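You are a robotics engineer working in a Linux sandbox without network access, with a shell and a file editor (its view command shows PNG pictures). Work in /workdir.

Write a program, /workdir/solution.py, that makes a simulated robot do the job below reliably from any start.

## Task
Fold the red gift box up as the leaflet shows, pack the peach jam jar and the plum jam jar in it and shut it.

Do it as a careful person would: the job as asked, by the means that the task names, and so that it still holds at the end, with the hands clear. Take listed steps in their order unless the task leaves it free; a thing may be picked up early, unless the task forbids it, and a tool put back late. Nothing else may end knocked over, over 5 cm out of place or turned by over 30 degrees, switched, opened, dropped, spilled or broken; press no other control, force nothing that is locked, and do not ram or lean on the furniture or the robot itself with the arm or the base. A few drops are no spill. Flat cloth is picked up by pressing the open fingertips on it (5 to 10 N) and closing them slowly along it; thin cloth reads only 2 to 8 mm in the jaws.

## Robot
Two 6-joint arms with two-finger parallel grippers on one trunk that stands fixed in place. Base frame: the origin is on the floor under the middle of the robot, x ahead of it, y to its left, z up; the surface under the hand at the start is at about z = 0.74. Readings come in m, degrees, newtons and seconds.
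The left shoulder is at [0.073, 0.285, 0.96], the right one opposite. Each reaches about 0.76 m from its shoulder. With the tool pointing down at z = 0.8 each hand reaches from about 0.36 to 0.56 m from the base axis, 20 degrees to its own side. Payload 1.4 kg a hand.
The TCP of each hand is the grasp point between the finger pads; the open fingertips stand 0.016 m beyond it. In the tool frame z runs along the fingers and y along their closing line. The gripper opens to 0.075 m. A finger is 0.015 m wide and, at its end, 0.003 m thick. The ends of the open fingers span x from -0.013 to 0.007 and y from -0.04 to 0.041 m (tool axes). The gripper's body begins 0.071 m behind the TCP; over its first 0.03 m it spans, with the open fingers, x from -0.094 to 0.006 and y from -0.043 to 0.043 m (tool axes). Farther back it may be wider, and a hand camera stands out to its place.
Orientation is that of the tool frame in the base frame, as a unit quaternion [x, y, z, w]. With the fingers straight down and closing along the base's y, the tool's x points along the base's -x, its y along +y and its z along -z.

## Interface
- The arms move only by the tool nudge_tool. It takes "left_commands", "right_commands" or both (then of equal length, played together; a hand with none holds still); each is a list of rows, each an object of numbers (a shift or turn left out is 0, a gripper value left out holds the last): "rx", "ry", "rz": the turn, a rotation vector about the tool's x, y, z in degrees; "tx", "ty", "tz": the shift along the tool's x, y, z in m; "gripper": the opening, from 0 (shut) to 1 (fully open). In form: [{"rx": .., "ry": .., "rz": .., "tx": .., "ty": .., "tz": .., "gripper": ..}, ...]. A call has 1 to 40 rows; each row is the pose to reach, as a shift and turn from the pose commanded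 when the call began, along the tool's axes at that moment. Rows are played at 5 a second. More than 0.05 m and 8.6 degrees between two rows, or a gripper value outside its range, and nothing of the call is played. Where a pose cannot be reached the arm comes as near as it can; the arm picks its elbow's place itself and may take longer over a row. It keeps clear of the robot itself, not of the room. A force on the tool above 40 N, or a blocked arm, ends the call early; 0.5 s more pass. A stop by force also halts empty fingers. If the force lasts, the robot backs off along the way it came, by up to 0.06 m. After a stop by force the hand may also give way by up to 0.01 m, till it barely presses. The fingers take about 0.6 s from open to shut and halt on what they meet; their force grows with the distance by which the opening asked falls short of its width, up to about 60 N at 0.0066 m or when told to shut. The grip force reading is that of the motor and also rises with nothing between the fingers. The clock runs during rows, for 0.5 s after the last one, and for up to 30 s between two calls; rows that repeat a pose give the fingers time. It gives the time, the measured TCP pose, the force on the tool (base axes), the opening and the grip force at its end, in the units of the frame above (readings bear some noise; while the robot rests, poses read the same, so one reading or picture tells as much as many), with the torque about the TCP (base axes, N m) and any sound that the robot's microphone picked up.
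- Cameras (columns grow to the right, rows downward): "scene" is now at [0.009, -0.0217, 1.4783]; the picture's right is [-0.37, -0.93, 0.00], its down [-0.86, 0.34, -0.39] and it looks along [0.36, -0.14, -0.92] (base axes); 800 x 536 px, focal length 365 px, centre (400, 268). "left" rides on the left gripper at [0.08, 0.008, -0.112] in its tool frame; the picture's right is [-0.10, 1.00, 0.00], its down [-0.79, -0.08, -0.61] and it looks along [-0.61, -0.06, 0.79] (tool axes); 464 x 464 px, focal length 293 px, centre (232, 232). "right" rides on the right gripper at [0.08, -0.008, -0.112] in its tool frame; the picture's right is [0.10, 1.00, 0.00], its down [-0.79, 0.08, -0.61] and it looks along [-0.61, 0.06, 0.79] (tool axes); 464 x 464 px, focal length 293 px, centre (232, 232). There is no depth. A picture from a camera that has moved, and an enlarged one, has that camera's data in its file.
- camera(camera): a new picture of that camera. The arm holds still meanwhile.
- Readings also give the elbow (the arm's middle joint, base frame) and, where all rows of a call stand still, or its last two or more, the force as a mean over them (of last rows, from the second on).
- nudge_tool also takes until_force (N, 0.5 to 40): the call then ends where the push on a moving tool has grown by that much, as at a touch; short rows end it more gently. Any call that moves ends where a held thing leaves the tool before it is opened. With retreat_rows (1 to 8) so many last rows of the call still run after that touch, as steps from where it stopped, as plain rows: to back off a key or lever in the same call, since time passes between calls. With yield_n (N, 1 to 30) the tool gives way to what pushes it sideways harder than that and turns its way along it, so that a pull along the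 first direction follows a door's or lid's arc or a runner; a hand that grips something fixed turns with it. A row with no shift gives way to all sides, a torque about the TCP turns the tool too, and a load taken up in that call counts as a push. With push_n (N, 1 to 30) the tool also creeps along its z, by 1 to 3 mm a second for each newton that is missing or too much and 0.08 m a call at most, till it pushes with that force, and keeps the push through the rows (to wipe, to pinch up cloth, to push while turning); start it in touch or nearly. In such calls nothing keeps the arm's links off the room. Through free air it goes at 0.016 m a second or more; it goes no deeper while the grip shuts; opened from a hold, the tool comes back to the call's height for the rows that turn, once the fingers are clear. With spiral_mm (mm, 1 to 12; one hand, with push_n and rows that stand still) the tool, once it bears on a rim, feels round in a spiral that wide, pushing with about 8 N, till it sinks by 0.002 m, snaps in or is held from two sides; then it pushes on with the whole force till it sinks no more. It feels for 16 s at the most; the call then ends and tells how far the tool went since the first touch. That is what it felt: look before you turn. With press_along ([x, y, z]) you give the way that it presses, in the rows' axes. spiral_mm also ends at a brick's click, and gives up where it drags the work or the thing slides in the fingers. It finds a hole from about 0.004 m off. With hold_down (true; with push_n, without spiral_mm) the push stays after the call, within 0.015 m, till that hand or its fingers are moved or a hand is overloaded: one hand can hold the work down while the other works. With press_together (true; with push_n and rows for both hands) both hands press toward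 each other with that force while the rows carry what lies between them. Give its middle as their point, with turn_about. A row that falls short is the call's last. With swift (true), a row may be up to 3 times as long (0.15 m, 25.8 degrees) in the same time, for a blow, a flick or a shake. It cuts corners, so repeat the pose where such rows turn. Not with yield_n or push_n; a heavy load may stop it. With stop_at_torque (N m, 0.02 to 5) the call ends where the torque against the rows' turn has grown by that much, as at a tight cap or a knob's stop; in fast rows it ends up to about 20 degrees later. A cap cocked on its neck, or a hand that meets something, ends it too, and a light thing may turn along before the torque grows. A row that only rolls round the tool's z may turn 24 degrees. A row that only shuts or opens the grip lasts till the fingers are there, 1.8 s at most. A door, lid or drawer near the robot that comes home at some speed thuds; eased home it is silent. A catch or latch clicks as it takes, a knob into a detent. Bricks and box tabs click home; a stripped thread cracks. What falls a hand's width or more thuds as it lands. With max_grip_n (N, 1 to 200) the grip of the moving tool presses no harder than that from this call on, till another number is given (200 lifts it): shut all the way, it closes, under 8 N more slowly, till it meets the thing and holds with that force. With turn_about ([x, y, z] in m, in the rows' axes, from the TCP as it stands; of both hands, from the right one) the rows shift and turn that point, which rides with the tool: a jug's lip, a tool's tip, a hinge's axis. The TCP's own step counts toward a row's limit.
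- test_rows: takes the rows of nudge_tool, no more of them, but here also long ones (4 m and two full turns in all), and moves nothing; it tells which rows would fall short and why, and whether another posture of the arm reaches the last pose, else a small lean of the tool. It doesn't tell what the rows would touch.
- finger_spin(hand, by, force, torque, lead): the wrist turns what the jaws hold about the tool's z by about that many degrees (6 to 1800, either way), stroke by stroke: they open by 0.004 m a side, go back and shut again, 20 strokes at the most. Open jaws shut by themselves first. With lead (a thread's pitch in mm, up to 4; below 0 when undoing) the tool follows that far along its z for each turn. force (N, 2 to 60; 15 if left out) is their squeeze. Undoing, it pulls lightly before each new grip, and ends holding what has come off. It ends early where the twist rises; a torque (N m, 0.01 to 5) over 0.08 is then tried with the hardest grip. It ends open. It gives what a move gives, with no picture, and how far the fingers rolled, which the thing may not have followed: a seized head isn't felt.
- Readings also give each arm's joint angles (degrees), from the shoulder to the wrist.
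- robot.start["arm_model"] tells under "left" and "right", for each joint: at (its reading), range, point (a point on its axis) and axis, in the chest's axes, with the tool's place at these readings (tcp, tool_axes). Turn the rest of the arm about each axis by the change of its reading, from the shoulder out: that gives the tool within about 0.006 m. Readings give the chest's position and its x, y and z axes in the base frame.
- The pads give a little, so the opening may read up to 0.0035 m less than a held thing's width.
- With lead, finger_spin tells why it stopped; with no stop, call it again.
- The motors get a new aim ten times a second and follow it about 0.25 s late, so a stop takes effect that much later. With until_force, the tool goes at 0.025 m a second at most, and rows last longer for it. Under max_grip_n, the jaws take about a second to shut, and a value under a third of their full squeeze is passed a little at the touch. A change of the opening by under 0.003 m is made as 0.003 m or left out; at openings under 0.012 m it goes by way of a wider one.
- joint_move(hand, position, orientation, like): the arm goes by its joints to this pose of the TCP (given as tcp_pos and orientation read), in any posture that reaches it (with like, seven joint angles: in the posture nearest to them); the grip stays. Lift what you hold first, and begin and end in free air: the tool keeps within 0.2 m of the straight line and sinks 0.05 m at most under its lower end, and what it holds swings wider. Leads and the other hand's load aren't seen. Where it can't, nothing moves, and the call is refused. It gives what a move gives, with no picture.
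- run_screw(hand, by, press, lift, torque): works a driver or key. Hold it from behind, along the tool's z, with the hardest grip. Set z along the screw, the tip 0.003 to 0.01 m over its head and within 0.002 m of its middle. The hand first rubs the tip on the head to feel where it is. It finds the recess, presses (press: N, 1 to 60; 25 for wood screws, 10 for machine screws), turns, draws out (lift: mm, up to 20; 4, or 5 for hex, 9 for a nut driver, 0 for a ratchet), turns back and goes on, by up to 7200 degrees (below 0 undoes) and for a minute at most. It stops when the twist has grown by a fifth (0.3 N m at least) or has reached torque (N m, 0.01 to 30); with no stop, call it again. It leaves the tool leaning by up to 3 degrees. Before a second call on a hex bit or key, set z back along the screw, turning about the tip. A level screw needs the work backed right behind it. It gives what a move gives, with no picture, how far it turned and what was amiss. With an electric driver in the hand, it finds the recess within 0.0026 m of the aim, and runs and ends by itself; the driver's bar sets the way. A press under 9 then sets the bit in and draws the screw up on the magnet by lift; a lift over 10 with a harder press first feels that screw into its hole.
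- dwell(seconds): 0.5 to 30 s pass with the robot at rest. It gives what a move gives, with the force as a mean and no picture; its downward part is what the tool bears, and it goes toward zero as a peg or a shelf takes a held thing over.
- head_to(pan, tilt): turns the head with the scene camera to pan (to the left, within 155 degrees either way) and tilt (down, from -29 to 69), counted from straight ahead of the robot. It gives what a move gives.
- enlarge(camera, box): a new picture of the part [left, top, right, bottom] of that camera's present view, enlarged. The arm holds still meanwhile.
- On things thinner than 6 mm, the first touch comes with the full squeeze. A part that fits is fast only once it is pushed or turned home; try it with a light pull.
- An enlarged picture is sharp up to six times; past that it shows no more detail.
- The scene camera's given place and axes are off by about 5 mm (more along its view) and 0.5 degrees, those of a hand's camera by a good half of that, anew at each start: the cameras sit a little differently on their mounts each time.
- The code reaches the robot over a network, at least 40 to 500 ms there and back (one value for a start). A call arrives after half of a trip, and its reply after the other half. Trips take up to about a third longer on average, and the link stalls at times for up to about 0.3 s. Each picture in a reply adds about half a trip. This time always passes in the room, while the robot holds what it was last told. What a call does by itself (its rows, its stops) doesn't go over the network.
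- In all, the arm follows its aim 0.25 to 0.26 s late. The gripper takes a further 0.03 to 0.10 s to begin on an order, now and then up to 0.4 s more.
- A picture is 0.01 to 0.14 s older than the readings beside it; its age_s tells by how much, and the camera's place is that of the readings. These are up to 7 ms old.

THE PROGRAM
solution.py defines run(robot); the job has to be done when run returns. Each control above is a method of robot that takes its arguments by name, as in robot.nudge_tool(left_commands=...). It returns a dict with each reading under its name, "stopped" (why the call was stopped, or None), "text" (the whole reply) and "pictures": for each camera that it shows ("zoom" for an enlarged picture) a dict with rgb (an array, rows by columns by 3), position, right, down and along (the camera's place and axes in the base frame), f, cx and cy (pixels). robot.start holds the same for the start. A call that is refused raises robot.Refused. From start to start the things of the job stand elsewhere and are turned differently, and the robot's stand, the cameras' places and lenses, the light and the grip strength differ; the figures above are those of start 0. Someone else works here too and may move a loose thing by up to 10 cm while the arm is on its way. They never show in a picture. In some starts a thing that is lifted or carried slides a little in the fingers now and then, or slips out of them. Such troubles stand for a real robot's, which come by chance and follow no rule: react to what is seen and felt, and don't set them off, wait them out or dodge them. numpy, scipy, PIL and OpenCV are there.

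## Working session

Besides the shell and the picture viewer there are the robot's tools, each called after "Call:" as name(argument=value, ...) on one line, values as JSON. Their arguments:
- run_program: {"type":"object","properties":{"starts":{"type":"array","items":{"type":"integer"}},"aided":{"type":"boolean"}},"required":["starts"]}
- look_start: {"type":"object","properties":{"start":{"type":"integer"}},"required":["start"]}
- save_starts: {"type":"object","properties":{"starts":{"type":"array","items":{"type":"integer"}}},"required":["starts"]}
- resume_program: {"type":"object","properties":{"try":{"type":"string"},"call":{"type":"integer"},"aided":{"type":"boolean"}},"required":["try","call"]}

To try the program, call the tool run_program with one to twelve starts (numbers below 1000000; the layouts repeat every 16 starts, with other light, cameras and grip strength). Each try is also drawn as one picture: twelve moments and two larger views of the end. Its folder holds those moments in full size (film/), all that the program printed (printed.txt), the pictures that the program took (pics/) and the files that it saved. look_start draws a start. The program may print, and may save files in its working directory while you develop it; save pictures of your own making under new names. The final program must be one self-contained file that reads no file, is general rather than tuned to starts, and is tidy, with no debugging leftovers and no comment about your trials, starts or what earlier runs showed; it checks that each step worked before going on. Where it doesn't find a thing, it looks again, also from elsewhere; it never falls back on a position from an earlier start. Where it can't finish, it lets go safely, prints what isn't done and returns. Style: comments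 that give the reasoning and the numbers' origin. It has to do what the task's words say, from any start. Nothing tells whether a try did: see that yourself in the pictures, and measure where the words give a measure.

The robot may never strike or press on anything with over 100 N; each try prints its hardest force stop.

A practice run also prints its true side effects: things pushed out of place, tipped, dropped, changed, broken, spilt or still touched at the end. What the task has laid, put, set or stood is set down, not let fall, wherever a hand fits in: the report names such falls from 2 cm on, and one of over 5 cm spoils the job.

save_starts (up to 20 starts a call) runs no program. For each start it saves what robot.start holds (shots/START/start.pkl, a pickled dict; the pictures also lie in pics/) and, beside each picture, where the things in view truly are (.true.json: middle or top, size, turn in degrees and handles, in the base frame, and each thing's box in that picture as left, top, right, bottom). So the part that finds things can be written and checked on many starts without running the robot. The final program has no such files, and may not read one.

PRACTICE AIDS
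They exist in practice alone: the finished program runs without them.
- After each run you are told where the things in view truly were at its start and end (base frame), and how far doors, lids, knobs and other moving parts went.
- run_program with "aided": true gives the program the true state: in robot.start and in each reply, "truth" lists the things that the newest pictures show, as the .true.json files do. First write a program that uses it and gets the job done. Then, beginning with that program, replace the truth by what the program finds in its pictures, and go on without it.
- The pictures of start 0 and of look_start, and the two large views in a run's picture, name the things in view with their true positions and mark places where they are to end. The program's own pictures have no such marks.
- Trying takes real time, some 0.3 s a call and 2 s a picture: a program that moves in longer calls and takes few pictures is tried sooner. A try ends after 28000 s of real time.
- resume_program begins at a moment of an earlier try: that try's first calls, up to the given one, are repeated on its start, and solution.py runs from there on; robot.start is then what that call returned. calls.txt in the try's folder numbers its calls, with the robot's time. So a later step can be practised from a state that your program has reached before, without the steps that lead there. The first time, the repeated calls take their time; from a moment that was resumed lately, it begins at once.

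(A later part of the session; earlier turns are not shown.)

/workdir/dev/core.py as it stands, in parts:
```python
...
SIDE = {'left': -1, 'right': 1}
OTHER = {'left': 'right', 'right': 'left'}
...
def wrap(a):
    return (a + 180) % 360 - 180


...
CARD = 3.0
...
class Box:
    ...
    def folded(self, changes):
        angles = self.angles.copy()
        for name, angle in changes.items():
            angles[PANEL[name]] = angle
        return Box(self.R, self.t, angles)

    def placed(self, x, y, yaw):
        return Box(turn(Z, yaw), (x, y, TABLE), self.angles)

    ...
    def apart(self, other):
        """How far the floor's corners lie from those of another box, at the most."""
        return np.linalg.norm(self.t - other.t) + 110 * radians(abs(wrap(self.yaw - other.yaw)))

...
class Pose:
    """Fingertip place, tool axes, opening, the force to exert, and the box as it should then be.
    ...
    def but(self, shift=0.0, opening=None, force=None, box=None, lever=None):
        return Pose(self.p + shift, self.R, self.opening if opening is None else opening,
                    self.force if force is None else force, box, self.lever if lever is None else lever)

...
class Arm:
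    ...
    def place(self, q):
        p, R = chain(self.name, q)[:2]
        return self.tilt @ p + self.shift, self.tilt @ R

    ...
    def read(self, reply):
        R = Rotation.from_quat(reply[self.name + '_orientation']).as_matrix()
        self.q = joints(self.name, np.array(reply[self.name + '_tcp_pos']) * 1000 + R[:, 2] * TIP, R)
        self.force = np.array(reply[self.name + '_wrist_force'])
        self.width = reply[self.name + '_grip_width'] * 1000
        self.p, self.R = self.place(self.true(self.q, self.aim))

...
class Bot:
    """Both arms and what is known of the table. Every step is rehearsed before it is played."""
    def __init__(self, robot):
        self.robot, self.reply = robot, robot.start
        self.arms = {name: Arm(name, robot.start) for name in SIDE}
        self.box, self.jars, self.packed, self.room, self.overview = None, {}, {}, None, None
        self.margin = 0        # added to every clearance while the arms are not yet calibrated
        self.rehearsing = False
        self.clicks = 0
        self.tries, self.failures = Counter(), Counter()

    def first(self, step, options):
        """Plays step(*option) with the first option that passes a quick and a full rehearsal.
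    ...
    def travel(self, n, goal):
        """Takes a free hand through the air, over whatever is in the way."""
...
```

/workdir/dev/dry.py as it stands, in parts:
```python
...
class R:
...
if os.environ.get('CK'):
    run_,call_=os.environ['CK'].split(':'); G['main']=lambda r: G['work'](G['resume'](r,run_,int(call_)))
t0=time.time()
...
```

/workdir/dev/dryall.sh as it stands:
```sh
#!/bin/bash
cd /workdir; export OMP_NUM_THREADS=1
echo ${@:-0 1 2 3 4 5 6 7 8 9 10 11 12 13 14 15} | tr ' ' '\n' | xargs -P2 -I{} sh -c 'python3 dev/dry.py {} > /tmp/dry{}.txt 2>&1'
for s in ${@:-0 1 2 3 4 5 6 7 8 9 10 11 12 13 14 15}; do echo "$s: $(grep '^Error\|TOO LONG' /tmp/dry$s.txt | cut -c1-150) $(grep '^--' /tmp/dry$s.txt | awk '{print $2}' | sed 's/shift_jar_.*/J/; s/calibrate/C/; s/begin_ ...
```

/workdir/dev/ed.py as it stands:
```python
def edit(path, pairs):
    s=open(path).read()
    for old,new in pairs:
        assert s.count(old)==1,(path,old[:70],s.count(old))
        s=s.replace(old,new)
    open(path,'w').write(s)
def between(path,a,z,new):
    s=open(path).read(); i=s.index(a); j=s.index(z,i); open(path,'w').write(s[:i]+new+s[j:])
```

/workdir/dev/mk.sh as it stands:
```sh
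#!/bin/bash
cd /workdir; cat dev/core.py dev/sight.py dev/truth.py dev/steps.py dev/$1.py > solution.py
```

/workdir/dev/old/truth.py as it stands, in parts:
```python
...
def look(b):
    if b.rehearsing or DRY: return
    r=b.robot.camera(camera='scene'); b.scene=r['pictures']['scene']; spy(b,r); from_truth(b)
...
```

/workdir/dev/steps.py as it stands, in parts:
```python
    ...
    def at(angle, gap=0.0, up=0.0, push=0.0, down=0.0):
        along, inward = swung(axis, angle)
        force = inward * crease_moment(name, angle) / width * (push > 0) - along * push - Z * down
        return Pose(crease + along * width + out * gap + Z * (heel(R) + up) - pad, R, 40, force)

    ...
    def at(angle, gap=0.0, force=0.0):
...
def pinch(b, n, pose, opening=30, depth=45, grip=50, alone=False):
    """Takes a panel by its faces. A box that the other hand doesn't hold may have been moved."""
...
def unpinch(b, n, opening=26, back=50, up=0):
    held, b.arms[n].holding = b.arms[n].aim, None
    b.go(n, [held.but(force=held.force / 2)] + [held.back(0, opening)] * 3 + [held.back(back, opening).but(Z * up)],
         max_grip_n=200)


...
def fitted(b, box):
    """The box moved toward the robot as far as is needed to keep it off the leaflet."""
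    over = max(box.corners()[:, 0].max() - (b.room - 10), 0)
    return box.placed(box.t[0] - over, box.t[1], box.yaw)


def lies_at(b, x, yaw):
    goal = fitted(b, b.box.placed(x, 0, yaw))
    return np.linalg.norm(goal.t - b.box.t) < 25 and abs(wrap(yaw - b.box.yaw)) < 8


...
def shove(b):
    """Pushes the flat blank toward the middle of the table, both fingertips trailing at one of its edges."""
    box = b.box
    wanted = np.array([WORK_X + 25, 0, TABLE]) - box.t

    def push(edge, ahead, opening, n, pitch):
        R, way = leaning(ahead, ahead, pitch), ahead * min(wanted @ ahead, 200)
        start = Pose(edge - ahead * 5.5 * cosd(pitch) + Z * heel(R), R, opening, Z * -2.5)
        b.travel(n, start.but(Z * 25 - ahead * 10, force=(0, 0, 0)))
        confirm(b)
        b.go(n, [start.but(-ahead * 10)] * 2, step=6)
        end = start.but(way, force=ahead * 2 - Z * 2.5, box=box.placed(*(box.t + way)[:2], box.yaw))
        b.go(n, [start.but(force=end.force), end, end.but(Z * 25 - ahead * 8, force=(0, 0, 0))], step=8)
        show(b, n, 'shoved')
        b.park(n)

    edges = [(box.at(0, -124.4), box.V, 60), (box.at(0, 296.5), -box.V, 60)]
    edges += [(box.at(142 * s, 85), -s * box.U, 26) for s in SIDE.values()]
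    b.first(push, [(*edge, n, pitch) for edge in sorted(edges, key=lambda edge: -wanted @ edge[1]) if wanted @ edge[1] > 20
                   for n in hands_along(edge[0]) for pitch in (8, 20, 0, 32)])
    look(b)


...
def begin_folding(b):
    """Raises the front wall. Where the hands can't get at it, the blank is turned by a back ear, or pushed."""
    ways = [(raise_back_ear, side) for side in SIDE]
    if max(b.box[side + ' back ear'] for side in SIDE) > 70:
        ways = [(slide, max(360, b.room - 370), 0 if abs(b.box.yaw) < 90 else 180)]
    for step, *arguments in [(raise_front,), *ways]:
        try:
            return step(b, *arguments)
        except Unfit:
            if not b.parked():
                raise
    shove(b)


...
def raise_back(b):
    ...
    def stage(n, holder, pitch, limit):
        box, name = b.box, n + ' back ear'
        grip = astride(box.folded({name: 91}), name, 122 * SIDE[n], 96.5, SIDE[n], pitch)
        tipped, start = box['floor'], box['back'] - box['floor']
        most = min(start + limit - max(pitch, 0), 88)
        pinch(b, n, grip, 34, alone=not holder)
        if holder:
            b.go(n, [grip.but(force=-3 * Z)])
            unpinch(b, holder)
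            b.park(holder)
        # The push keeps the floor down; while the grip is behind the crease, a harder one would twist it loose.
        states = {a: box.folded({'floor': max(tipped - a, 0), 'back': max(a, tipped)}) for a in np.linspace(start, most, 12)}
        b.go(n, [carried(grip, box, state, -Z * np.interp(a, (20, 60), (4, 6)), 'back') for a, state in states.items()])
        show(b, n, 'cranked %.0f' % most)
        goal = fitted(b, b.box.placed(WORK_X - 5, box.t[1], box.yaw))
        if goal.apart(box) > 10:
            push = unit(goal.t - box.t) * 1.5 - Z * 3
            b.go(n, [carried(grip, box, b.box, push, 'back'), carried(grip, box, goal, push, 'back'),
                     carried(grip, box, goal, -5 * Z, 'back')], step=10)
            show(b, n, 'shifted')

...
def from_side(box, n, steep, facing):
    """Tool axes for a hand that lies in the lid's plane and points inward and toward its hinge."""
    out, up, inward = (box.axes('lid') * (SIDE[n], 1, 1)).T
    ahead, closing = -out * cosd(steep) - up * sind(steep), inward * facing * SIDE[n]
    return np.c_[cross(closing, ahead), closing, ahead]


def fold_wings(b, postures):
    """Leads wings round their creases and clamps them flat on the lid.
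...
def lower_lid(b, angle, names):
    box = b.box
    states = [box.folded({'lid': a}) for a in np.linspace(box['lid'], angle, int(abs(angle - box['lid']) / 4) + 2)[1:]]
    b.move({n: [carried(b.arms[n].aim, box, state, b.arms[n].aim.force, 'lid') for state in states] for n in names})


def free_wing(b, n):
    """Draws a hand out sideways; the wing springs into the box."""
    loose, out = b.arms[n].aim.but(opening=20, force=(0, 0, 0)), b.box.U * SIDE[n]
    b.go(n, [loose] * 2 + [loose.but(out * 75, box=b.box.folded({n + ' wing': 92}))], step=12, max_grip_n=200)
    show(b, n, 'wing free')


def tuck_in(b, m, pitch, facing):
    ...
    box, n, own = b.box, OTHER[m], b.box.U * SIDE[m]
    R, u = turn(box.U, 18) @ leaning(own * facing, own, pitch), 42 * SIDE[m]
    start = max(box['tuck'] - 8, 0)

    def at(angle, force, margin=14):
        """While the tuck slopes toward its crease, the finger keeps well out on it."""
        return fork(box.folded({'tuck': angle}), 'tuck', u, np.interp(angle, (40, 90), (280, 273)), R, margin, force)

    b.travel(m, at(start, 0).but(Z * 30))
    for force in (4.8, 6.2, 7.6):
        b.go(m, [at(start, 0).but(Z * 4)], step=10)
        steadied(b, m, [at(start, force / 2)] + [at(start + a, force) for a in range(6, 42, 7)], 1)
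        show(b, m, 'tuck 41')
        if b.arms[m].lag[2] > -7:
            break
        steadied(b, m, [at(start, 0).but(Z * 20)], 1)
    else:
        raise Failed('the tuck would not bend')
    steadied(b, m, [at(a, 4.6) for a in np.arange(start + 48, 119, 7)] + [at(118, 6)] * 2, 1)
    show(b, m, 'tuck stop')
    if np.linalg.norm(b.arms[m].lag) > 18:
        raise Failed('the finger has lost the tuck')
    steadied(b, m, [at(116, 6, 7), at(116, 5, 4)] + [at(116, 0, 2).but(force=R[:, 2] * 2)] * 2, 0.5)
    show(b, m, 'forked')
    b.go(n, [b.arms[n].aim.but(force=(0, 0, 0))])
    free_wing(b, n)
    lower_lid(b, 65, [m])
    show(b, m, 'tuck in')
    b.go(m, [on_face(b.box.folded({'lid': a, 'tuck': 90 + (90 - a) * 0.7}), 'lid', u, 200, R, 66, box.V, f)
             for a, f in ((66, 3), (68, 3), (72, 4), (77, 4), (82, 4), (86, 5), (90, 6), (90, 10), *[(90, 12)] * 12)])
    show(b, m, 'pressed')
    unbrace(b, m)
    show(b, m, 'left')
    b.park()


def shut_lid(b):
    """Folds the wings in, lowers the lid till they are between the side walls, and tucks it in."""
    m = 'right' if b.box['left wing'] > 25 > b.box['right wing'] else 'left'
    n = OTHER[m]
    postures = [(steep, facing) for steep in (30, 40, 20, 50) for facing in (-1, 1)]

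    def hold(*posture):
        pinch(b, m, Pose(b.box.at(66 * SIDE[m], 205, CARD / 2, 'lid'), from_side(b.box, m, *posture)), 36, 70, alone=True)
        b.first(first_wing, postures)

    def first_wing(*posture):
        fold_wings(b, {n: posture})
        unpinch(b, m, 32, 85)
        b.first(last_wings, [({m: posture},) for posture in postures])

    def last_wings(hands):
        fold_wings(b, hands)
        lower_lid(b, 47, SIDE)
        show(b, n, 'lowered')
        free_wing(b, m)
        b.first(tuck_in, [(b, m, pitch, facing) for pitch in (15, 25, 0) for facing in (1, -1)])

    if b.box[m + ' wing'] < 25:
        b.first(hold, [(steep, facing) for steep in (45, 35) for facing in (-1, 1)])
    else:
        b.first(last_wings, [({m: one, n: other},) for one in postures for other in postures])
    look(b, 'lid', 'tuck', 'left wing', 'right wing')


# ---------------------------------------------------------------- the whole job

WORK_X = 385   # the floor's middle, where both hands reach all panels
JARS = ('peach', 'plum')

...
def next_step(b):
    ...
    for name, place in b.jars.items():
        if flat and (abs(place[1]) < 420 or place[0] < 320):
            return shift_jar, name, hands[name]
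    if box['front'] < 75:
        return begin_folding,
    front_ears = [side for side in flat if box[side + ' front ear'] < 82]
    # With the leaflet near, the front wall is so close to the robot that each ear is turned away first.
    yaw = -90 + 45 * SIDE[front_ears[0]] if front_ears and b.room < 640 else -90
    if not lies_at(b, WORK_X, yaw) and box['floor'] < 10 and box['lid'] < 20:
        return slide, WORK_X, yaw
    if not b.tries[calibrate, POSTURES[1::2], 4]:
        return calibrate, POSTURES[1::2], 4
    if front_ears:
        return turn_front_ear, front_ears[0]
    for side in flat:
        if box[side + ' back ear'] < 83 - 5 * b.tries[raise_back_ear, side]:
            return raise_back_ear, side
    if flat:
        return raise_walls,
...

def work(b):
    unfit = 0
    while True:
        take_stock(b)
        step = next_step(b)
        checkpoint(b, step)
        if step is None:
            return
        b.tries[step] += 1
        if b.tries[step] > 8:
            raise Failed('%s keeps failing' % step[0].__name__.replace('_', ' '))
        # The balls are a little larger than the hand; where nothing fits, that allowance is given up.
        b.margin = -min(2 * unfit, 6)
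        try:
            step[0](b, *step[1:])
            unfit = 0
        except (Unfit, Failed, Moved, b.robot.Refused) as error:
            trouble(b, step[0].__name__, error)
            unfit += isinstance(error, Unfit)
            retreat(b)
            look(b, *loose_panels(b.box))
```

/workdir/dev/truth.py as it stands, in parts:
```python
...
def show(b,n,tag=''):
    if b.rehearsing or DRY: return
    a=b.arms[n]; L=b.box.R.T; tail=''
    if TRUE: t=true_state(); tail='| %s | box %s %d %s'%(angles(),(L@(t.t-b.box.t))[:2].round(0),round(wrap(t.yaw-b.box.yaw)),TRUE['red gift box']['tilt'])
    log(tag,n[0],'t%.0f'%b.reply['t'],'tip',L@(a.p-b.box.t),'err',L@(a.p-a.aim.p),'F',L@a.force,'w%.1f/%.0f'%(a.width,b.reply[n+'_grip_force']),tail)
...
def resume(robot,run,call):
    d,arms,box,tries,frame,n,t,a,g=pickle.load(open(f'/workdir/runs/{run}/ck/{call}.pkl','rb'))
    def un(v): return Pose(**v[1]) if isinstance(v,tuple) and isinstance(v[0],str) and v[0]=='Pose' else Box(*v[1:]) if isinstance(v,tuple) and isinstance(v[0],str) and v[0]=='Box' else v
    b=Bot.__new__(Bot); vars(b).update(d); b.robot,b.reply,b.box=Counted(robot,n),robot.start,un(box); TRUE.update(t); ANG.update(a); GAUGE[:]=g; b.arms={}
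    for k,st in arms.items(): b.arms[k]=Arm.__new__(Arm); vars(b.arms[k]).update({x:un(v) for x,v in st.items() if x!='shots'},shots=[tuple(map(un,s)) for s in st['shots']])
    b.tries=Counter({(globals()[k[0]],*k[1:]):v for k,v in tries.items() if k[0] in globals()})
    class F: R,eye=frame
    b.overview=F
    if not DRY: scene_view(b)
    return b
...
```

```bash
cd /workdir && python3 - <<'E'
import sys; sys.path.insert(0,'dev')
from ed import *
edit('dev/dry.py',[("G['main']=lambda r: G['work'](G['resume'](r,run_,int(call_)))","""
    def main_(r):
        b=G['resume'](r,run_,int(call_))
        if os.environ.get('AT'): b.box=b.box.placed(*eval(os.environ['AT']))
        b.box=b.box.folded(eval(os.environ.get('FOLD','{}'))); G['work'](b)
    G['main']=main_""")])
edit('dev/steps.py',[("for steep in (30, 40, 20, 50) for facing in (-1, 1)]","for steep in (30, 40, 20, 50, 10, 0) for facing in (-1, 1)]")])
E
dev/mk.sh all; export OMP_NUM_THREADS=1; for at in 385,0,-90 370,10,-85 355,0,-90 341,22,-80 400,-10,-96; do echo "== $at"; AT=$at CK=060_start126:323 python3 dev/dry.py 3 2>&1 | cut -c1-200 | grep -v '^--' | grep -v '^$' | head -5; done
```

```text
== 385,0,-90
FIT shut_lid.last_wings [{'left': (30, -1), 'right': (30, -1)}] 
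FIT tuck_in ['.', 'left', 15, 1] 
rows 228 calls 22 sim~ 65.4 cpu 2
== 370,10,-85
Error Unfit('joint limit') ['run', 'main_', 'work', 'trouble', 'work', 'shut_lid'] 495
    no {'shut_lid.last_wings:joint limit': 144}
rows 0 calls 0 sim~ 0.0 cpu 0
== 355,0,-90
Error Unfit('joint limit') ['run', 'main_', 'work', 'trouble', 'work', 'shut_lid'] 495
    no {'shut_lid.last_wings:joint limit': 144}
rows 0 calls 0 sim~ 0.0 cpu 1
== 341,22,-80
Error Unfit('joint limit') ['run', 'main_', 'work', 'trouble', 'work', 'shut_lid'] 495
    no {'shut_lid.last_wings:joint limit': 96, 'shut_lid.last_wings:out of reach': 48}
rows 0 calls 0 sim~ 0.0 cpu 0
== 400,-10,-96
Error Unfit('joint limit') ['run', 'main_', 'work', 'trouble', 'work', 'shut_lid'] 495
    no {'shut_lid.last_wings:joint limit': 138, 'shut_lid.last_wings:box': 6}
rows 0 calls 0 sim~ 0.0 cpu 3
```

```bash
cd /workdir && cat > /tmp/map.py <<'E'
import sys,os,re
src=open('/workdir/dev/dry.py').read().split("t0=time.time()")[0]; sys.argv=['x','3']; exec(src)
import itertools
b=G['resume'](R(),'060_start126',323); base=b.box
G['trace']=lambda *a:None
def ok(box,fn):
    saved=[dict(vars(a)) for a in b.arms.values()]; b.box=box; b.rehearsing=os.environ.get('MODE','quick')
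    try: fn(b); r='o'
    except G['Unfit'] as e: r=str(e)[0].upper()
    for a,s in zip(b.arms.values(),saved): vars(a).update(s)
    return r
for fold in eval(os.environ['FOLDS']):
    print(fold)
    for x in (360,375,385,395,410,425):
        print(x,' | '.join(' '.join(ok(base.placed(x,y,yaw).folded(fold),G['shut_lid']) for yaw in(-98,-94,-90,-86,-82)) for y in(-15,15)),flush=True)
E
export OMP_NUM_THREADS=1; (FOLDS="[{'lid':53,'left wing':100,'right wing':100}]" timeout 400 python3 /tmp/map.py > /tmp/m1.txt 2>&1 &  FOLDS="[{'lid':0,'left wing':0,'right wing':0},{'lid':10,'left wing':100,'right wing':100}]" timeout 400 python3 /tmp/map.py > /tmp/m2.txt 2>&1; wait); cat /tmp/m1.txt /tmp/m2.txt
```

```text
{'lid': 53, 'left wing': 100, 'right wing': 100}
360 J J o J J | J J J J J
375 J J o o J | J J J o J
385 J J o o J | J J J o J
395 J J o o o | J J J o o
410 J J o o o | J J o o o
425 J o o o o | J J o o o
{'lid': 0, 'left wing': 0, 'right wing': 0}
360 J J o o J | J J o o J
375 J o o o o | J J o o o
385 J o o o o | J o o o o
395 J o o o o | J o o o o
410 o o o o o | o o o o o
425 o o o o o | o o o o o
{'lid': 10, 'left wing': 100, 'right wing': 100}
360 J J o o J | J J o o J
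375 J o o o o | J J o o o
385 J o o o o | J o o o o
395 J o o o o | J o o o o
410 o o o o o | o o o o o
425 o o o o o | o o o o o
```

```bash
cd /workdir && python3 - <<'E'
import sys; sys.path.insert(0,'dev')
from ed import *
edit('dev/core.py',[("        self.clicks = 0\n","        self.clicks = 0\n        self.unfit = 0         # how many plans in a row have not fitted\n")])
edit('dev/steps.py',[
("""    goal = fitted(b, b.box.placed(x, 0, yaw))
    return np.linalg.norm(goal.t - b.box.t) < 25 and abs(wrap(yaw - b.box.yaw)) < 8
""","""    \"\"\"Whether the box is near enough to a place. After a plan has not fitted, it has to be nearer.\"\"\"
    goal, (shift, angle) = fitted(b, b.box.placed(x, 0, yaw)), (10, 3) if b.unfit % 2 else (25, 8)
    return np.linalg.norm(goal.t - b.box.t) < shift and abs(wrap(yaw - b.box.yaw)) < angle
"""),
("b.box.placed(WORK_X - 5, box.t[1], box.yaw))\n        if goal.apart(box) > 10:","b.box.placed(BOX_X, box.t[1], box.yaw))\n        if goal.apart(box) > 10:"),
("WORK_X = 385   # the floor's middle, where both hands reach all panels\n","WORK_X, BOX_X = 385, 403   # the floor's middle, where both hands reach all panels: flat, and with its walls up\n"),
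("""    if not lies_at(b, WORK_X, yaw) and box['floor'] < 10 and box['lid'] < 20:
        return slide, WORK_X, yaw
""","""    x = WORK_X if box['back'] < 20 else BOX_X
    if not lies_at(b, x, yaw) and box['floor'] < 10 and box['lid'] < 20:
        return slide, x, yaw
"""),
("def work(b):\n    unfit = 0\n","def work(b):\n"),
("-min(2 * unfit, 6)","-min(2 * b.unfit, 6)"),
("            unfit = 0\n","            b.unfit = 0\n"),
("            unfit += isinstance","            b.unfit += isinstance"),
("    lower_lid(b, 65, [m])\n","    lower_lid(b, 70, [m])\n"),
("for a, f in ((66, 3), (68, 3), (72, 4), (77, 4),","for a, f in ((70, 3), (72, 3), (75, 4), (78, 4),"),
])
between('dev/steps.py',"def shut_lid(b):","# ---------------------------------------------------------------- the whole job",'''def shut_lid(b):
    """Folds the wings in, lowers the lid till they are between the side walls, and tucks it in."""
    postures = [(steep, facing) for steep in (30, 40, 20, 50) for facing in (-1, 1)]

    def hold(m, *posture):
        pinch(b, m, Pose(b.box.at(66 * SIDE[m], 205, CARD / 2, 'lid'), from_side(b.box, m, *posture)), 36, 70, alone=True)
        b.first(first_wing, [(m, posture) for posture in postures])

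    def first_wing(m, posture):
        fold_wings(b, {OTHER[m]: posture})
        unpinch(b, m, 32, 85)
        b.first(last_wings, [({m: posture},) for posture in postures])

    def last_wings(hands):
        fold_wings(b, hands)
        lower_lid(b, 47, SIDE)
        show(b, 'right', 'lowered')
        b.first(tuck_in, [(b, m, pitch, facing) for m in SIDE for pitch in (15, 25, 0) for facing in (1, -1)])

    flat = [m for m in SIDE if b.box[m + ' wing'] < 25]
    if flat:
        b.first(hold, [(m, steep, facing) for m in flat for steep in (45, 35) for facing in (-1, 1)])
    else:
        b.first(last_wings, [({'left': one, 'right': other},) for one in postures for other in postures])
    look(b, 'lid', 'tuck', 'left wing', 'right wing')


''')
edit('dev/steps.py',[("""    b.travel(m, at(start, 0).but(Z * 30))
""","""    free_wing(b, m)
    b.travel(m, at(start, 0).but(Z * 30))
""")])
edit('dev/truth.py',[("b=Bot.__new__(Bot); vars(b).update(d);","b=Bot.__new__(Bot); b.unfit=0; vars(b).update(d);")])
E
dev/mk.sh all; dev/dryall.sh
```

```text
0:  CJJFFFSCeSeSbWPPLdone rows 2632 calls 240 sim~ 742.4 cpu 25
1:  CJFFSCeeeebbWPPLdone rows 2626 calls 239 sim~ 740.3000000000001 cpu 26
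2:  CJJFFFSCeeeebWPPLdone rows 2715 calls 249 sim~ 767.1 cpu 30
3:  CJFFFSCeSeSbWPPLdone rows 2555 calls 232 sim~ 719.8 cpu 23
4:  CJJFSCeeeebbWPPLdone rows 2594 calls 243 sim~ 737.5000000000001 cpu 24
5:  CJJFFFSCeeeebWPPLdone rows 2695 calls 249 sim~ 763.1 cpu 33
6:  CJJFSCeSeSbbWPPLdone rows 2496 calls 233 sim~ 708.9000000000001 cpu 24
7:  CJJFSCeeeebbWPPLdone rows 2627 calls 245 sim~ 745.9 cpu 27
8:  CJJFSSCeeeebbWPPLdone rows 2670 calls 248 sim~ 757.2 cpu 30
9:  CJJFFFSCeSeSbWPPLdone rows 2602 calls 239 sim~ 735.5 cpu 24
10:  CJJFSSCeeeebbWPPLdone rows 2676 calls 249 sim~ 759.3000000000001 cpu 25
11:  CJJFFFFSCeeeebWPPLdone rows 2742 calls 255 sim~ 777.9 cpu 31
12:  CJJFSCeeeebbWPPLdone rows 2630 calls 242 sim~ 743.8 cpu 21
13:  CJJFFFFSCeeeebWPPLdone rows 2731 calls 255 sim~ 775.7 cpu 29
14:  CJFSCeeeebbWPPLdone rows 2548 calls 235 sim~ 721.1 cpu 22
15:  CJJFSCeeeebbWPPLdone rows 2589 calls 242 sim~ 735.6000000000001 cpu 21
```

```bash
cd /workdir && python3 - <<'E'
import sys; sys.path.insert(0,'dev')
from ed import *
edit('dev/steps.py',[
("    edges += [(box.at(142 * s, 85), -s * box.U, 26) for s in SIDE.values()]\n","    edges += [(box.at(u * s, v), -s * box.U, 26) for u, v in ((142, 85), (77.2, 256)) for s in SIDE.values()]\n"),
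("    for step, *arguments in [(raise_front,), *ways]:","    for step, *arguments in [(shove,)] * bool(b.box.t[0] > 495) + [(raise_front,), *ways]:"),
])
E
dev/mk.sh all; export OMP_NUM_THREADS=1; Q=1 python3 dev/dry.py 1 | grep -E '^--|shove|Error' | head -6;  Q=1 ROOM=780 python3 dev/dry.py 583 -148 15 | grep -E '^--|shove|Error' | head -7
```

```text
-- calibrate [ 523. -170.] 17 
-- shift_jar_peach_left [ 523. -170.] 17 
-- begin_folding [ 523. -170.] 17 
FIT shove.push [[559.37, -288.96, 740.0], [-0.29, 0.96, 0.0], 60, 'right', 8] 
-- begin_folding [466.  17.] 17 
-- slide [466.  17.] 17 front=89 LFE=-34 RFE=-34
-- calibrate [ 583. -148.] 15 
-- begin_folding [ 583. -148.] 15 
FIT shove.push [[591.31, 119.26, 740.0], [-0.97, -0.26, -0.0], 26, 'left', 32] 
-- begin_folding [ 459. -181.] 15 
-- begin_folding [ 459. -181.] 15 LBE=93
-- begin_folding [410.   0.] 0 LBE=93
-- slide [410.   0.] 0 front=89 LFE=-34 LBE=93 RFE=-34
```

Call:
run_program(starts=[129,130,131,133,134,135,136,137,138,139,141,142], aided=true)

```text
start 129: the program ran to its end; ended at 933 s after 445 calls; force stops 0; side effects: none; picture: runs/062_start129/film.png
truly, at the start (base frame, m): red gift box middle [0.523, -0.17, 0.741], turned 17.0 degrees; peach jam jar middle [0.41, 0.271, 0.761], turned -102.0 degrees; red gift box inside top [0.522, -0.166, 0.743], turned 17.0 degrees; plum jam jar middle [0.542, -0.447, 0.761], turned -83.0 degrees; red gift box left inner wall middle [0.33, -0.229, 0.741], turned to 0.0 degrees (shut 90.0, open 0.0); red gift box left wall top middle [0.365, -0.218, 0.741], turned to 0.0 degrees (shut 90.0, open 0.0); red gift box left outer wall middle [0.401, -0.207, 0.741], turned to -0.0 degrees (shut 90.0, open 0.0); red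 gift box left front ear middle [0.439, -0.289, 0.741], turned to -0.0 degrees (shut 90.0, open 0.0); red gift box left back ear middle [0.387, -0.118, 0.741], turned to 0.0 degrees (shut 90.0, open 0.0); red gift box left lid wing middle [0.368, -0.03, 0.741], turned to 0.0 degrees (shut 90.0, open 0.0); red gift box front wall middle [0.549, -0.256, 0.741], turned to 0.0 degrees (shut 90.0, open 0.0); red gift box back wall middle [0.496, -0.083, 0.741], turned to -0.0 degrees (shut 90.0, open 0.0); red gift box lid middle [0.471, 0.002, 0.741], turned to -0.0 degrees (shut 90.0, open 0.0); red gift box right front ear middle [0.659, -0.222, 0.741], turned to -0.0 degrees (shut 90.0, open 0.0); red gift box right outer wall middle [0.645, -0.133, 0.741], turned to -0.0 degrees (shut 90.0, open 0.0); red gift box right back ear middle [0.607, -0.051, 0.741], turned to 0.0 degrees (shut 90.0, open 0.0)
truly, at the end (base frame, m): red gift box middle [0.399, 0.022, 0.741], turned -99.0 degrees; peach jam jar middle [0.382, 0.061, 0.764], turned -113.0 degrees; red gift box inside top [0.403, 0.021, 0.743], turned -99.0 degrees; plum jam jar middle [0.378, -0.009, 0.764], turned -91.0 degrees; red gift box left wall top middle [0.413, 0.111, 0.81], turned to 89.4 degrees (shut 90.0, open 0.0); red gift box left front ear middle [0.382, 0.115, 0.774], turned to 89.5 degrees (shut 90.0, open 0.0); red gift box left lid wing middle [0.419, 0.096, 0.847], turned to 101.8 degrees (shut 90.0, open 0.0); red gift box left outer wall middle [0.413, 0.114, 0.776], turned to 89.6 degrees (shut 90.0, open 0.0); red gift box left inner wall middle [0.412, 0.107, 0.776], turned to 90.0 degrees (shut 90.0, open 0.0); red gift box right wall top middle [0.385, -0.068, 0.81], turned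 to 88.8 degrees (shut 90.0, open 0.0); red gift box right lid wing middle [0.396, -0.055, 0.847], turned to 103.5 degrees (shut 90.0, open 0.0)
truly, parts that move: red gift box left inner wall turns from 90 (shut) to 0 (open) degrees: 0 at the start, 0 to 105.9 on the way, 90 at the end; red gift box left wall top turns from 90 (shut) to 0 (open) degrees: 0 at the start, 0 to 99.4 on the way, 89.4 at the end; red gift box left outer wall turns from 90 (shut) to 0 (open) degrees: -0 at the start, -0 to 90.4 on the way, 89.6 at the end; red gift box left front ear turns from 90 (shut) to 0 (open) degrees: -0 at the start, -54 to 165.8 on the way, 89.5 at the end; red gift box left back ear turns from 90 (shut) to 0 (open) degrees: 0 at the start, 0 to 172 on the way, 89.5 at the end; red gift box left lid wing turns from 90 (shut) to 0 (open) degrees: 0 at the start, 0 to 172 on the way, 101.8 at the end; red gift box front wall turns from 90 (shut) to 0 (open) degrees: 0 at the start, 0 to 154.6 on the way, 89.6 at the end; red gift box back wall turns from 90 (shut) to 0 (open) degrees: -0 at the start, -0 to 91.1 on the way, 90.5 at the end

start 130: the program ran to its end; ended at 860 s after 372 calls; force stops 0; side effects: none; picture: runs/062_start130/film.png
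truly, at the start (base frame, m): red gift box middle [0.408, -0.059, 0.741], turned -94.0 degrees; peach jam jar middle [0.488, 0.273, 0.761], turned -65.0 degrees; red gift box inside top [0.412, -0.059, 0.743], turned -94.0 degrees; plum jam jar middle [0.243, -0.339, 0.761], turned -74.0 degrees; red gift box right front ear middle [0.312, -0.168, 0.741], turned to -0.0 degrees (shut 90.0, open 0.0); red gift box front wall middle [0.318, -0.053, 0.741], turned to 0.0 degrees (shut 90.0, open 0.0); red gift box right outer wall middle [0.4, -0.186, 0.741], turned to -0.0 degrees (shut 90.0, open 0.0); red gift box right wall top middle [0.397, -0.223, 0.741], turned to 0.0 degrees (shut 90.0, open 0.0); red gift box right inner wall middle [0.395, -0.26, 0.741], turned to 0.0 degrees (shut 90.0, open 0.0); red gift box right back ear middle [0.489, -0.179, 0.741], turned to 0.0 degrees (shut 90.0, open 0.0); red gift box left front ear middle [0.326, 0.062, 0.741], turned to -0.0 degrees (shut 90.0, open 0.0); red gift box back wall middle [0.498, -0.064, 0.741], turned to -0.0 degrees (shut 90.0, open 0.0); red gift box left outer wall middle [0.416, 0.069, 0.741], turned to -0.0 degrees (shut 90.0, open 0.0); red gift box left wall top middle [0.418, 0.106, 0.741], turned to 0.0 degrees (shut 90.0, open 0.0); red gift box right lid wing middle [0.58, -0.177, 0.741], turned to 0.0 degrees (shut 90.0, open 0.0); red gift box left back ear middle [0.504, 0.051, 0.741], turned to 0.0 degrees (shut 90.0, open 0.0)
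truly, at the end (base frame, m): red gift box middle [0.405, 0.005, 0.741], turned -93.0 degrees; peach jam jar middle [0.403, 0.041, 0.764], turned -98.0 degrees; red gift box left wall top middle [0.41, 0.095, 0.81], turned to 89.4 degrees (shut 90.0, open 0.0); red gift box right wall top middle [0.399, -0.085, 0.81], turned to 89.4 degrees (shut 90.0, open 0.0); red gift box left front ear middle [0.378, 0.096, 0.774], turned to 89.5 degrees (shut 90.0, open 0.0); red gift box left outer wall middle [0.41, 0.098, 0.776], turned to 89.6 degrees (shut 90.0, open 0.0); red gift box right front ear middle [0.368, -0.083, 0.774], turned to 89.5 degrees (shut 90.0, open 0.0); red gift box right outer wall middle [0.399, -0.089, 0.776], turned to 89.6 degrees (shut 90.0, open 0.0)
truly, parts that move: red gift box right front ear turns from 90 (shut) to 0 (open) degrees: -0 at the start, -73.8 to 166.1 on the way, 89.5 at the end; red gift box front wall turns from 90 (shut) to 0 (open) degrees: 0 at the start, 0 to 160.1 on the way, 89.3 at the end; red gift box right outer wall turns from 90 (shut) to 0 (open) degrees: -0 at the start, -0.1 to 90.4 on the way, 89.6 at the end; red gift box right wall top turns from 90 (shut) to 0 (open) degrees: 0 at the start, 0 to 98.7 on the way, 89.4 at the end; red gift box right inner wall turns from 90 (shut) to 0 (open) degrees: 0 at the start, 0 to 109.9 on the way, 90 at the end; red gift box right back ear turns from 90 (shut) to 0 (open) degrees: 0 at the start, 0 to 172 on the way, 89.5 at the end; red gift box left front ear turns from 90 (shut) to 0 (open) degrees: -0 at the start, -73.8 to 166.6 on the way, 89.5 at the end; red gift box back wall turns from 90 (shut) to 0 (open) degrees: -0 at the start, -0 to 91.1 on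 the way, 91.1 at the end

start 131: the program ran to its end; ended at 874 s after 360 calls; force stops 0; side effects: none; picture: runs/062_start131/film.png
truly, at the start (base frame, m): red gift box middle [0.315, 0.026, 0.741], turned -61.0 degrees; peach jam jar middle [0.432, 0.442, 0.761], turned -4.0 degrees; red gift box inside top [0.319, 0.028, 0.743], turned -61.0 degrees; plum jam jar middle [0.406, -0.322, 0.761], turned -87.0 degrees; red gift box right front ear middle [0.293, -0.117, 0.741], turned to -0.0 degrees (shut 90.0, open 0.0); red gift box right outer wall middle [0.377, -0.085, 0.741], turned to -0.0 degrees (shut 90.0, open 0.0); red gift box right wall top middle [0.395, -0.118, 0.741], turned to 0.0 degrees (shut 90.0, open 0.0); red gift box right inner wall middle [0.413, -0.15, 0.741], turned to 0.0 degrees (shut 90.0, open 0.0); red gift box front wall middle [0.236, -0.017, 0.741], turned to 0.0 degrees (shut 90.0, open 0.0); red gift box right back ear middle [0.449, -0.031, 0.741], turned to 0.0 degrees (shut 90.0, open 0.0); red gift box back wall middle [0.394, 0.071, 0.741], turned to -0.0 degrees (shut 90.0, open 0.0); red gift box left outer wall middle [0.253, 0.138, 0.741], turned to -0.0 degrees (shut 90.0, open 0.0); red gift box left back ear middle [0.337, 0.17, 0.741], turned to 0.0 degrees (shut 90.0, open 0.0); red gift box left wall top middle [0.235, 0.17, 0.741], turned to 0.0 degrees (shut 90.0, open 0.0); red gift box left inner wall middle [0.217, 0.203, 0.741], turned to 0.0 degrees (shut 90.0, open 0.0); red gift box left front ear middle [0.181, 0.084, 0.741], turned to -0.0 degrees (shut 90.0, open 0.0)
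truly, at the end (base frame, m): red gift box middle [0.405, -0.012, 0.741], turned -93.0 degrees; peach jam jar middle [0.392, 0.024, 0.764], turned -6.0 degrees; red gift box right wall top middle [0.401, -0.102, 0.81], turned to 89.3 degrees (shut 90.0, open 0.0); red gift box left wall top middle [0.41, 0.078, 0.81], turned to 89.1 degrees (shut 90.0, open 0.0); red gift box right front ear middle [0.369, -0.1, 0.774], turned to 89.5 degrees (shut 90.0, open 0.0); red gift box right outer wall middle [0.401, -0.105, 0.776], turned to 89.6 degrees (shut 90.0, open 0.0); red gift box left front ear middle [0.378, 0.08, 0.774], turned to 89.5 degrees (shut 90.0, open 0.0); red gift box right inner wall middle [0.401, -0.098, 0.776], turned to 90.1 degrees (shut 90.0, open 0.0); red gift box left outer wall middle [0.41, 0.082, 0.776], turned to 89.6 degrees (shut 90.0, open 0.0)
truly, parts that move: red gift box right front ear turns from 90 (shut) to 0 (open) degrees: -0 at the start, -74.1 to 166.2 on the way, 89.5 at the end; red gift box right outer wall turns from 90 (shut) to 0 (open) degrees: -0 at the start, -0 to 90.4 on the way, 89.6 at the end; red gift box right wall top turns from 90 (shut) to 0 (open) degrees: 0 at the start, 0 to 98.9 on the way, 89.3 at the end; red gift box right inner wall turns from 90 (shut) to 0 (open) degrees: 0 at the start, 0 to 107.3 on the way, 90.1 at the end; red gift box front wall turns from 90 (shut) to 0 (open) degrees: 0 at the start, 0 to 160.2 on the way, 89.3 at the end; red gift box right back ear turns from 90 (shut) to 0 (open) degrees: 0 at the start, 0 to 172 on the way, 89.5 at the end; red gift box back wall turns from 90 (shut) to 0 (open) degrees: -0 at the start, -0.1 to 91.1 on the way, 91 at the end;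 red gift box left outer wall turns from 90 (shut) to 0 (open) degrees: -0 at the start, -0 to 90.4 on the way, 89.6 at the end

start 133: the program ran to its end; ended at 803 s after 337 calls; force stops 0; side effects: none; picture: runs/062_start133/film.png
truly, at the start (base frame, m): red gift box middle [0.429, -0.06, 0.741], turned -59.0 degrees; peach jam jar middle [0.455, 0.321, 0.761], turned -147.0 degrees; red gift box inside top [0.432, -0.058, 0.743], turned -59.0 degrees; plum jam jar middle [0.441, -0.363, 0.761], turned 106.0 degrees; red gift box left inner wall middle [0.325, 0.113, 0.741], turned to 0.0 degrees (shut 90.0, open 0.0); red gift box left wall top middle [0.344, 0.081, 0.741], turned to 0.0 degrees (shut 90.0, open 0.0); red gift box left outer wall middle [0.363, 0.049, 0.741], turned to -0.0 degrees (shut 90.0, open 0.0); red gift box left front ear middle [0.293, -0.008, 0.741], turned to -0.0 degrees (shut 90.0, open 0.0); red gift box left back ear middle [0.446, 0.084, 0.741], turned to 0.0 degrees (shut 90.0, open 0.0); red gift box left lid wing middle [0.527, 0.124, 0.741], turned to 0.0 degrees (shut 90.0, open 0.0); red gift box front wall middle [0.351, -0.107, 0.741], turned to 0.0 degrees (shut 90.0, open 0.0); red gift box back wall middle [0.506, -0.013, 0.741], turned to -0.0 degrees (shut 90.0, open 0.0); red gift box lid middle [0.582, 0.032, 0.741], turned to -0.0 degrees (shut 90.0, open 0.0); red gift box right front ear middle [0.412, -0.205, 0.741], turned to -0.0 degrees (shut 90.0, open 0.0); red gift box right outer wall middle [0.494, -0.169, 0.741], turned to -0.0 degrees (shut 90.0, open 0.0); red gift box right back ear middle [0.564, -0.113, 0.741], turned to 0.0 degrees (shut 90.0, open 0.0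)
truly, at the end (base frame, m): red gift box middle [0.41, 0.001, 0.741], turned -94.0 degrees; peach jam jar middle [0.406, 0.037, 0.764], turned -152.0 degrees; red gift box right wall top middle [0.404, -0.089, 0.81], turned to 90.0 degrees (shut 90.0, open 0.0); red gift box left wall top middle [0.415, 0.091, 0.81], turned to 89.1 degrees (shut 90.0, open 0.0); red gift box right front ear middle [0.372, -0.087, 0.774], turned to 89.5 degrees (shut 90.0, open 0.0); red gift box right outer wall middle [0.404, -0.093, 0.776], turned to 89.6 degrees (shut 90.0, open 0.0); red gift box left front ear middle [0.384, 0.093, 0.774], turned to 89.5 degrees (shut 90.0, open 0.0); red gift box right inner wall middle [0.404, -0.085, 0.776], turned to 89.4 degrees (shut 90.0, open 0.0)
truly, parts that move: red gift box left inner wall turns from 90 (shut) to 0 (open) degrees: 0 at the start, 0 to 109 on the way, 90.3 at the end; red gift box left wall top turns from 90 (shut) to 0 (open) degrees: 0 at the start, 0 to 99.4 on the way, 89.1 at the end; red gift box left outer wall turns from 90 (shut) to 0 (open) degrees: -0 at the start, -0 to 90.4 on the way, 89.6 at the end; red gift box left front ear turns from 90 (shut) to 0 (open) degrees: -0 at the start, -73.9 to 166.6 on the way, 89.5 at the end; red gift box left back ear turns from 90 (shut) to 0 (open) degrees: 0 at the start, 0 to 172 on the way, 89.5 at the end; red gift box left lid wing turns from 90 (shut) to 0 (open) degrees: 0 at the start, 0 to 172 on the way, 100.1 at the end; red gift box front wall turns from 90 (shut) to 0 (open) degrees: 0 at the start, 0 to 160.1 on the way, 89.3 at the end; red gift box back wall turns from 90 (shut) to 0 (open) degrees: -0 at the start, -0 to 91.1 on the way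, 91.1 at the end

start 134: the program ran to its end; ended at 819 s after 340 calls; force stops 0; side effects: none; picture: runs/062_start134/film.png
truly, at the start (base frame, m): red gift box middle [0.369, 0.094, 0.741], turned -157.0 degrees; peach jam jar middle [0.314, 0.37, 0.761], turned 165.0 degrees; red gift box inside top [0.371, 0.09, 0.743], turned -157.0 degrees; plum jam jar middle [0.344, -0.392, 0.761], turned 4.0 degrees; red gift box front wall middle [0.334, 0.177, 0.741], turned to 0.0 degrees (shut 90.0, open 0.0); red gift box left front ear middle [0.44, 0.221, 0.741], turned to -0.0 degrees (shut 90.0, open 0.0); red gift box right front ear middle [0.228, 0.131, 0.741], turned to -0.0 degrees (shut 90.0, open 0.0); red gift box left outer wall middle [0.486, 0.144, 0.741], turned to -0.0 degrees (shut 90.0, open 0.0); red gift box right outer wall middle [0.252, 0.044, 0.741], turned to -0.0 degrees (shut 90.0, open 0.0); red gift box left wall top middle [0.521, 0.159, 0.741], turned to 0.0 degrees (shut 90.0, open 0.0); red gift box right wall top middle [0.217, 0.029, 0.741], turned to 0.0 degrees (shut 90.0, open 0.0); red gift box back wall middle [0.405, 0.011, 0.741], turned to -0.0 degrees (shut 90.0, open 0.0); red gift box left inner wall middle [0.554, 0.173, 0.741], turned to 0.0 degrees (shut 90.0, open 0.0); red gift box left back ear middle [0.51, 0.057, 0.741], turned to 0.0 degrees (shut 90.0, open 0.0); red gift box right inner wall middle [0.184, 0.015, 0.741], turned to 0.0 degrees (shut 90.0, open 0.0); red gift box right back ear middle [0.298, -0.033, 0.741], turned to 0.0 degrees (shut 90.0, open 0.0)
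truly, at the end (base frame, m): red gift box middle [0.408, -0.003, 0.741], turned -96.0 degrees; peach jam jar middle [0.412, 0.034, 0.764], turned 161.0 degrees; red gift box right wall top middle [0.399, -0.093, 0.81], turned to 90.0 degrees (shut 90.0, open 0.0); red gift box left wall top middle [0.417, 0.087, 0.81], turned to 90.1 degrees (shut 90.0, open 0.0); red gift box left front ear middle [0.385, 0.09, 0.774], turned to 89.5 degrees (shut 90.0, open 0.0); red gift box right front ear middle [0.367, -0.089, 0.774], turned to 89.5 degrees (shut 90.0, open 0.0); red gift box right outer wall middle [0.398, -0.096, 0.776], turned to 89.6 degrees (shut 90.0, open 0.0); red gift box left outer wall middle [0.417, 0.09, 0.776], turned to 89.6 degrees (shut 90.0, open 0.0); red gift box right inner wall middle [0.399, -0.089, 0.776], turned to 89.4 degrees (shut 90.0, open 0.0)
truly, parts that move: red gift box front wall turns from 90 (shut) to 0 (open) degrees: 0 at the start, 0 to 160.7 on the way, 89.3 at the end; red gift box left front ear turns from 90 (shut) to 0 (open) degrees: -0 at the start, -76 to 165.6 on the way, 89.5 at the end; red gift box right front ear turns from 90 (shut) to 0 (open) degrees: -0 at the start, -76 to 165.1 on the way, 89.5 at the end; red gift box left outer wall turns from 90 (shut) to 0 (open) degrees: -0 at the start, -0 to 90.4 on the way, 89.6 at the end; red gift box right outer wall turns from 90 (shut) to 0 (open) degrees: -0 at the start, -0.4 to 90.4 on the way, 89.6 at the end; red gift box left wall top turns from 90 (shut) to 0 (open) degrees: 0 at the start, 0 to 98.1 on the way, 90.1 at the end; red gift box right wall top turns from 90 (shut) to 0 (open) degrees: 0 at the start, 0 to 99.4 on the way, 90 at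 the end; red gift box back wall turns from 90 (shut) to 0 (open) degrees: -0 at the start, -0 to 91.1 on the way, 91 at the end

start 135: the program ran to its end; ended at 826 s after 334 calls; force stops 0; side effects: none; picture: runs/062_start135/film.png
truly, at the start (base frame, m): red gift box middle [0.398, -0.094, 0.741], turned 178.0 degrees; peach jam jar middle [0.337, 0.173, 0.761], turned 95.0 degrees; red gift box inside top [0.398, -0.098, 0.743], turned 178.0 degrees; plum jam jar middle [0.26, -0.433, 0.761], turned -97.0 degrees; red gift box right front ear middle [0.286, -0.001, 0.741], turned to -0.0 degrees (shut 90.0, open 0.0); red gift box right outer wall middle [0.271, -0.09, 0.741], turned to -0.0 degrees (shut 90.0, open 0.0); red gift box right wall top middle [0.233, -0.089, 0.741], turned to 0.0 degrees (shut 90.0, open 0.0); red gift box right inner wall middle [0.197, -0.088, 0.741], turned to 0.0 degrees (shut 90.0, open 0.0); red gift box front wall middle [0.401, -0.004, 0.741], turned to 0.0 degrees (shut 90.0, open 0.0); red gift box right lid wing middle [0.285, -0.27, 0.741], turned to 0.0 degrees (shut 90.0, open 0.0); red gift box right back ear middle [0.28, -0.179, 0.741], turned to 0.0 degrees (shut 90.0, open 0.0); red gift box lid middle [0.392, -0.273, 0.741], turned to -0.0 degrees (shut 90.0, open 0.0); red gift box back wall middle [0.395, -0.185, 0.741], turned to -0.0 degrees (shut 90.0, open 0.0); red gift box tuck flap middle [0.39, -0.359, 0.741], turned to -0.0 degrees (shut 90.0, open 0.0); red gift box left front ear middle [0.516, -0.009, 0.741], turned to -0.0 degrees (shut 90.0, open 0.0); red gift box left lid wing middle [0.499, -0.277, 0.741], turned to 0.0 degrees (shut 90.0, open 0.0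)
truly, at the end (base frame, m): red gift box middle [0.412, -0.01, 0.741], turned -92.0 degrees; peach jam jar middle [0.409, 0.027, 0.764], turned 93.0 degrees; red gift box right wall top middle [0.408, -0.101, 0.809], turned to 90.9 degrees (shut 90.0, open 0.0); red gift box right front ear middle [0.376, -0.099, 0.774], turned to 89.5 degrees (shut 90.0, open 0.0); red gift box left wall top middle [0.415, 0.08, 0.81], turned to 90.3 degrees (shut 90.0, open 0.0); red gift box right outer wall middle [0.408, -0.104, 0.776], turned to 89.6 degrees (shut 90.0, open 0.0); red gift box left front ear middle [0.384, 0.081, 0.774], turned to 89.5 degrees (shut 90.0, open 0.0); red gift box right inner wall middle [0.408, -0.097, 0.776], turned to 88.5 degrees (shut 90.0, open 0.0); red gift box left outer wall middle [0.416, 0.083, 0.776], turned to 89.6 degrees (shut 90.0, open 0.0)
truly, parts that move: red gift box right front ear turns from 90 (shut) to 0 (open) degrees: -0 at the start, -70.2 to 165 on the way, 89.5 at the end; red gift box right outer wall turns from 90 (shut) to 0 (open) degrees: -0 at the start, -0.1 to 90.4 on the way, 89.6 at the end; red gift box right wall top turns from 90 (shut) to 0 (open) degrees: 0 at the start, 0 to 99.4 on the way, 90.9 at the end; red gift box right inner wall turns from 90 (shut) to 0 (open) degrees: 0 at the start, 0 to 98.4 on the way, 88.5 at the end; red gift box front wall turns from 90 (shut) to 0 (open) degrees: 0 at the start, 0 to 159.3 on the way, 89.3 at the end; red gift box right lid wing turns from 90 (shut) to 0 (open) degrees: 0 at the start, 0 to 172 on the way, 103.2 at the end; red gift box right back ear turns from 90 (shut) to 0 (open) degrees: 0 at the start, 0 to 172 on the way, 89.5 at the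 end; red gift box lid turns from 90 (shut) to 0 (open) degrees: -0 at the start, -2.8 to 91.4 on the way, 91.4 at the end

start 136: the program ran to its end; ended at 878 s after 346 calls; force stops 0; side effects: none; picture: runs/062_start136/film.png
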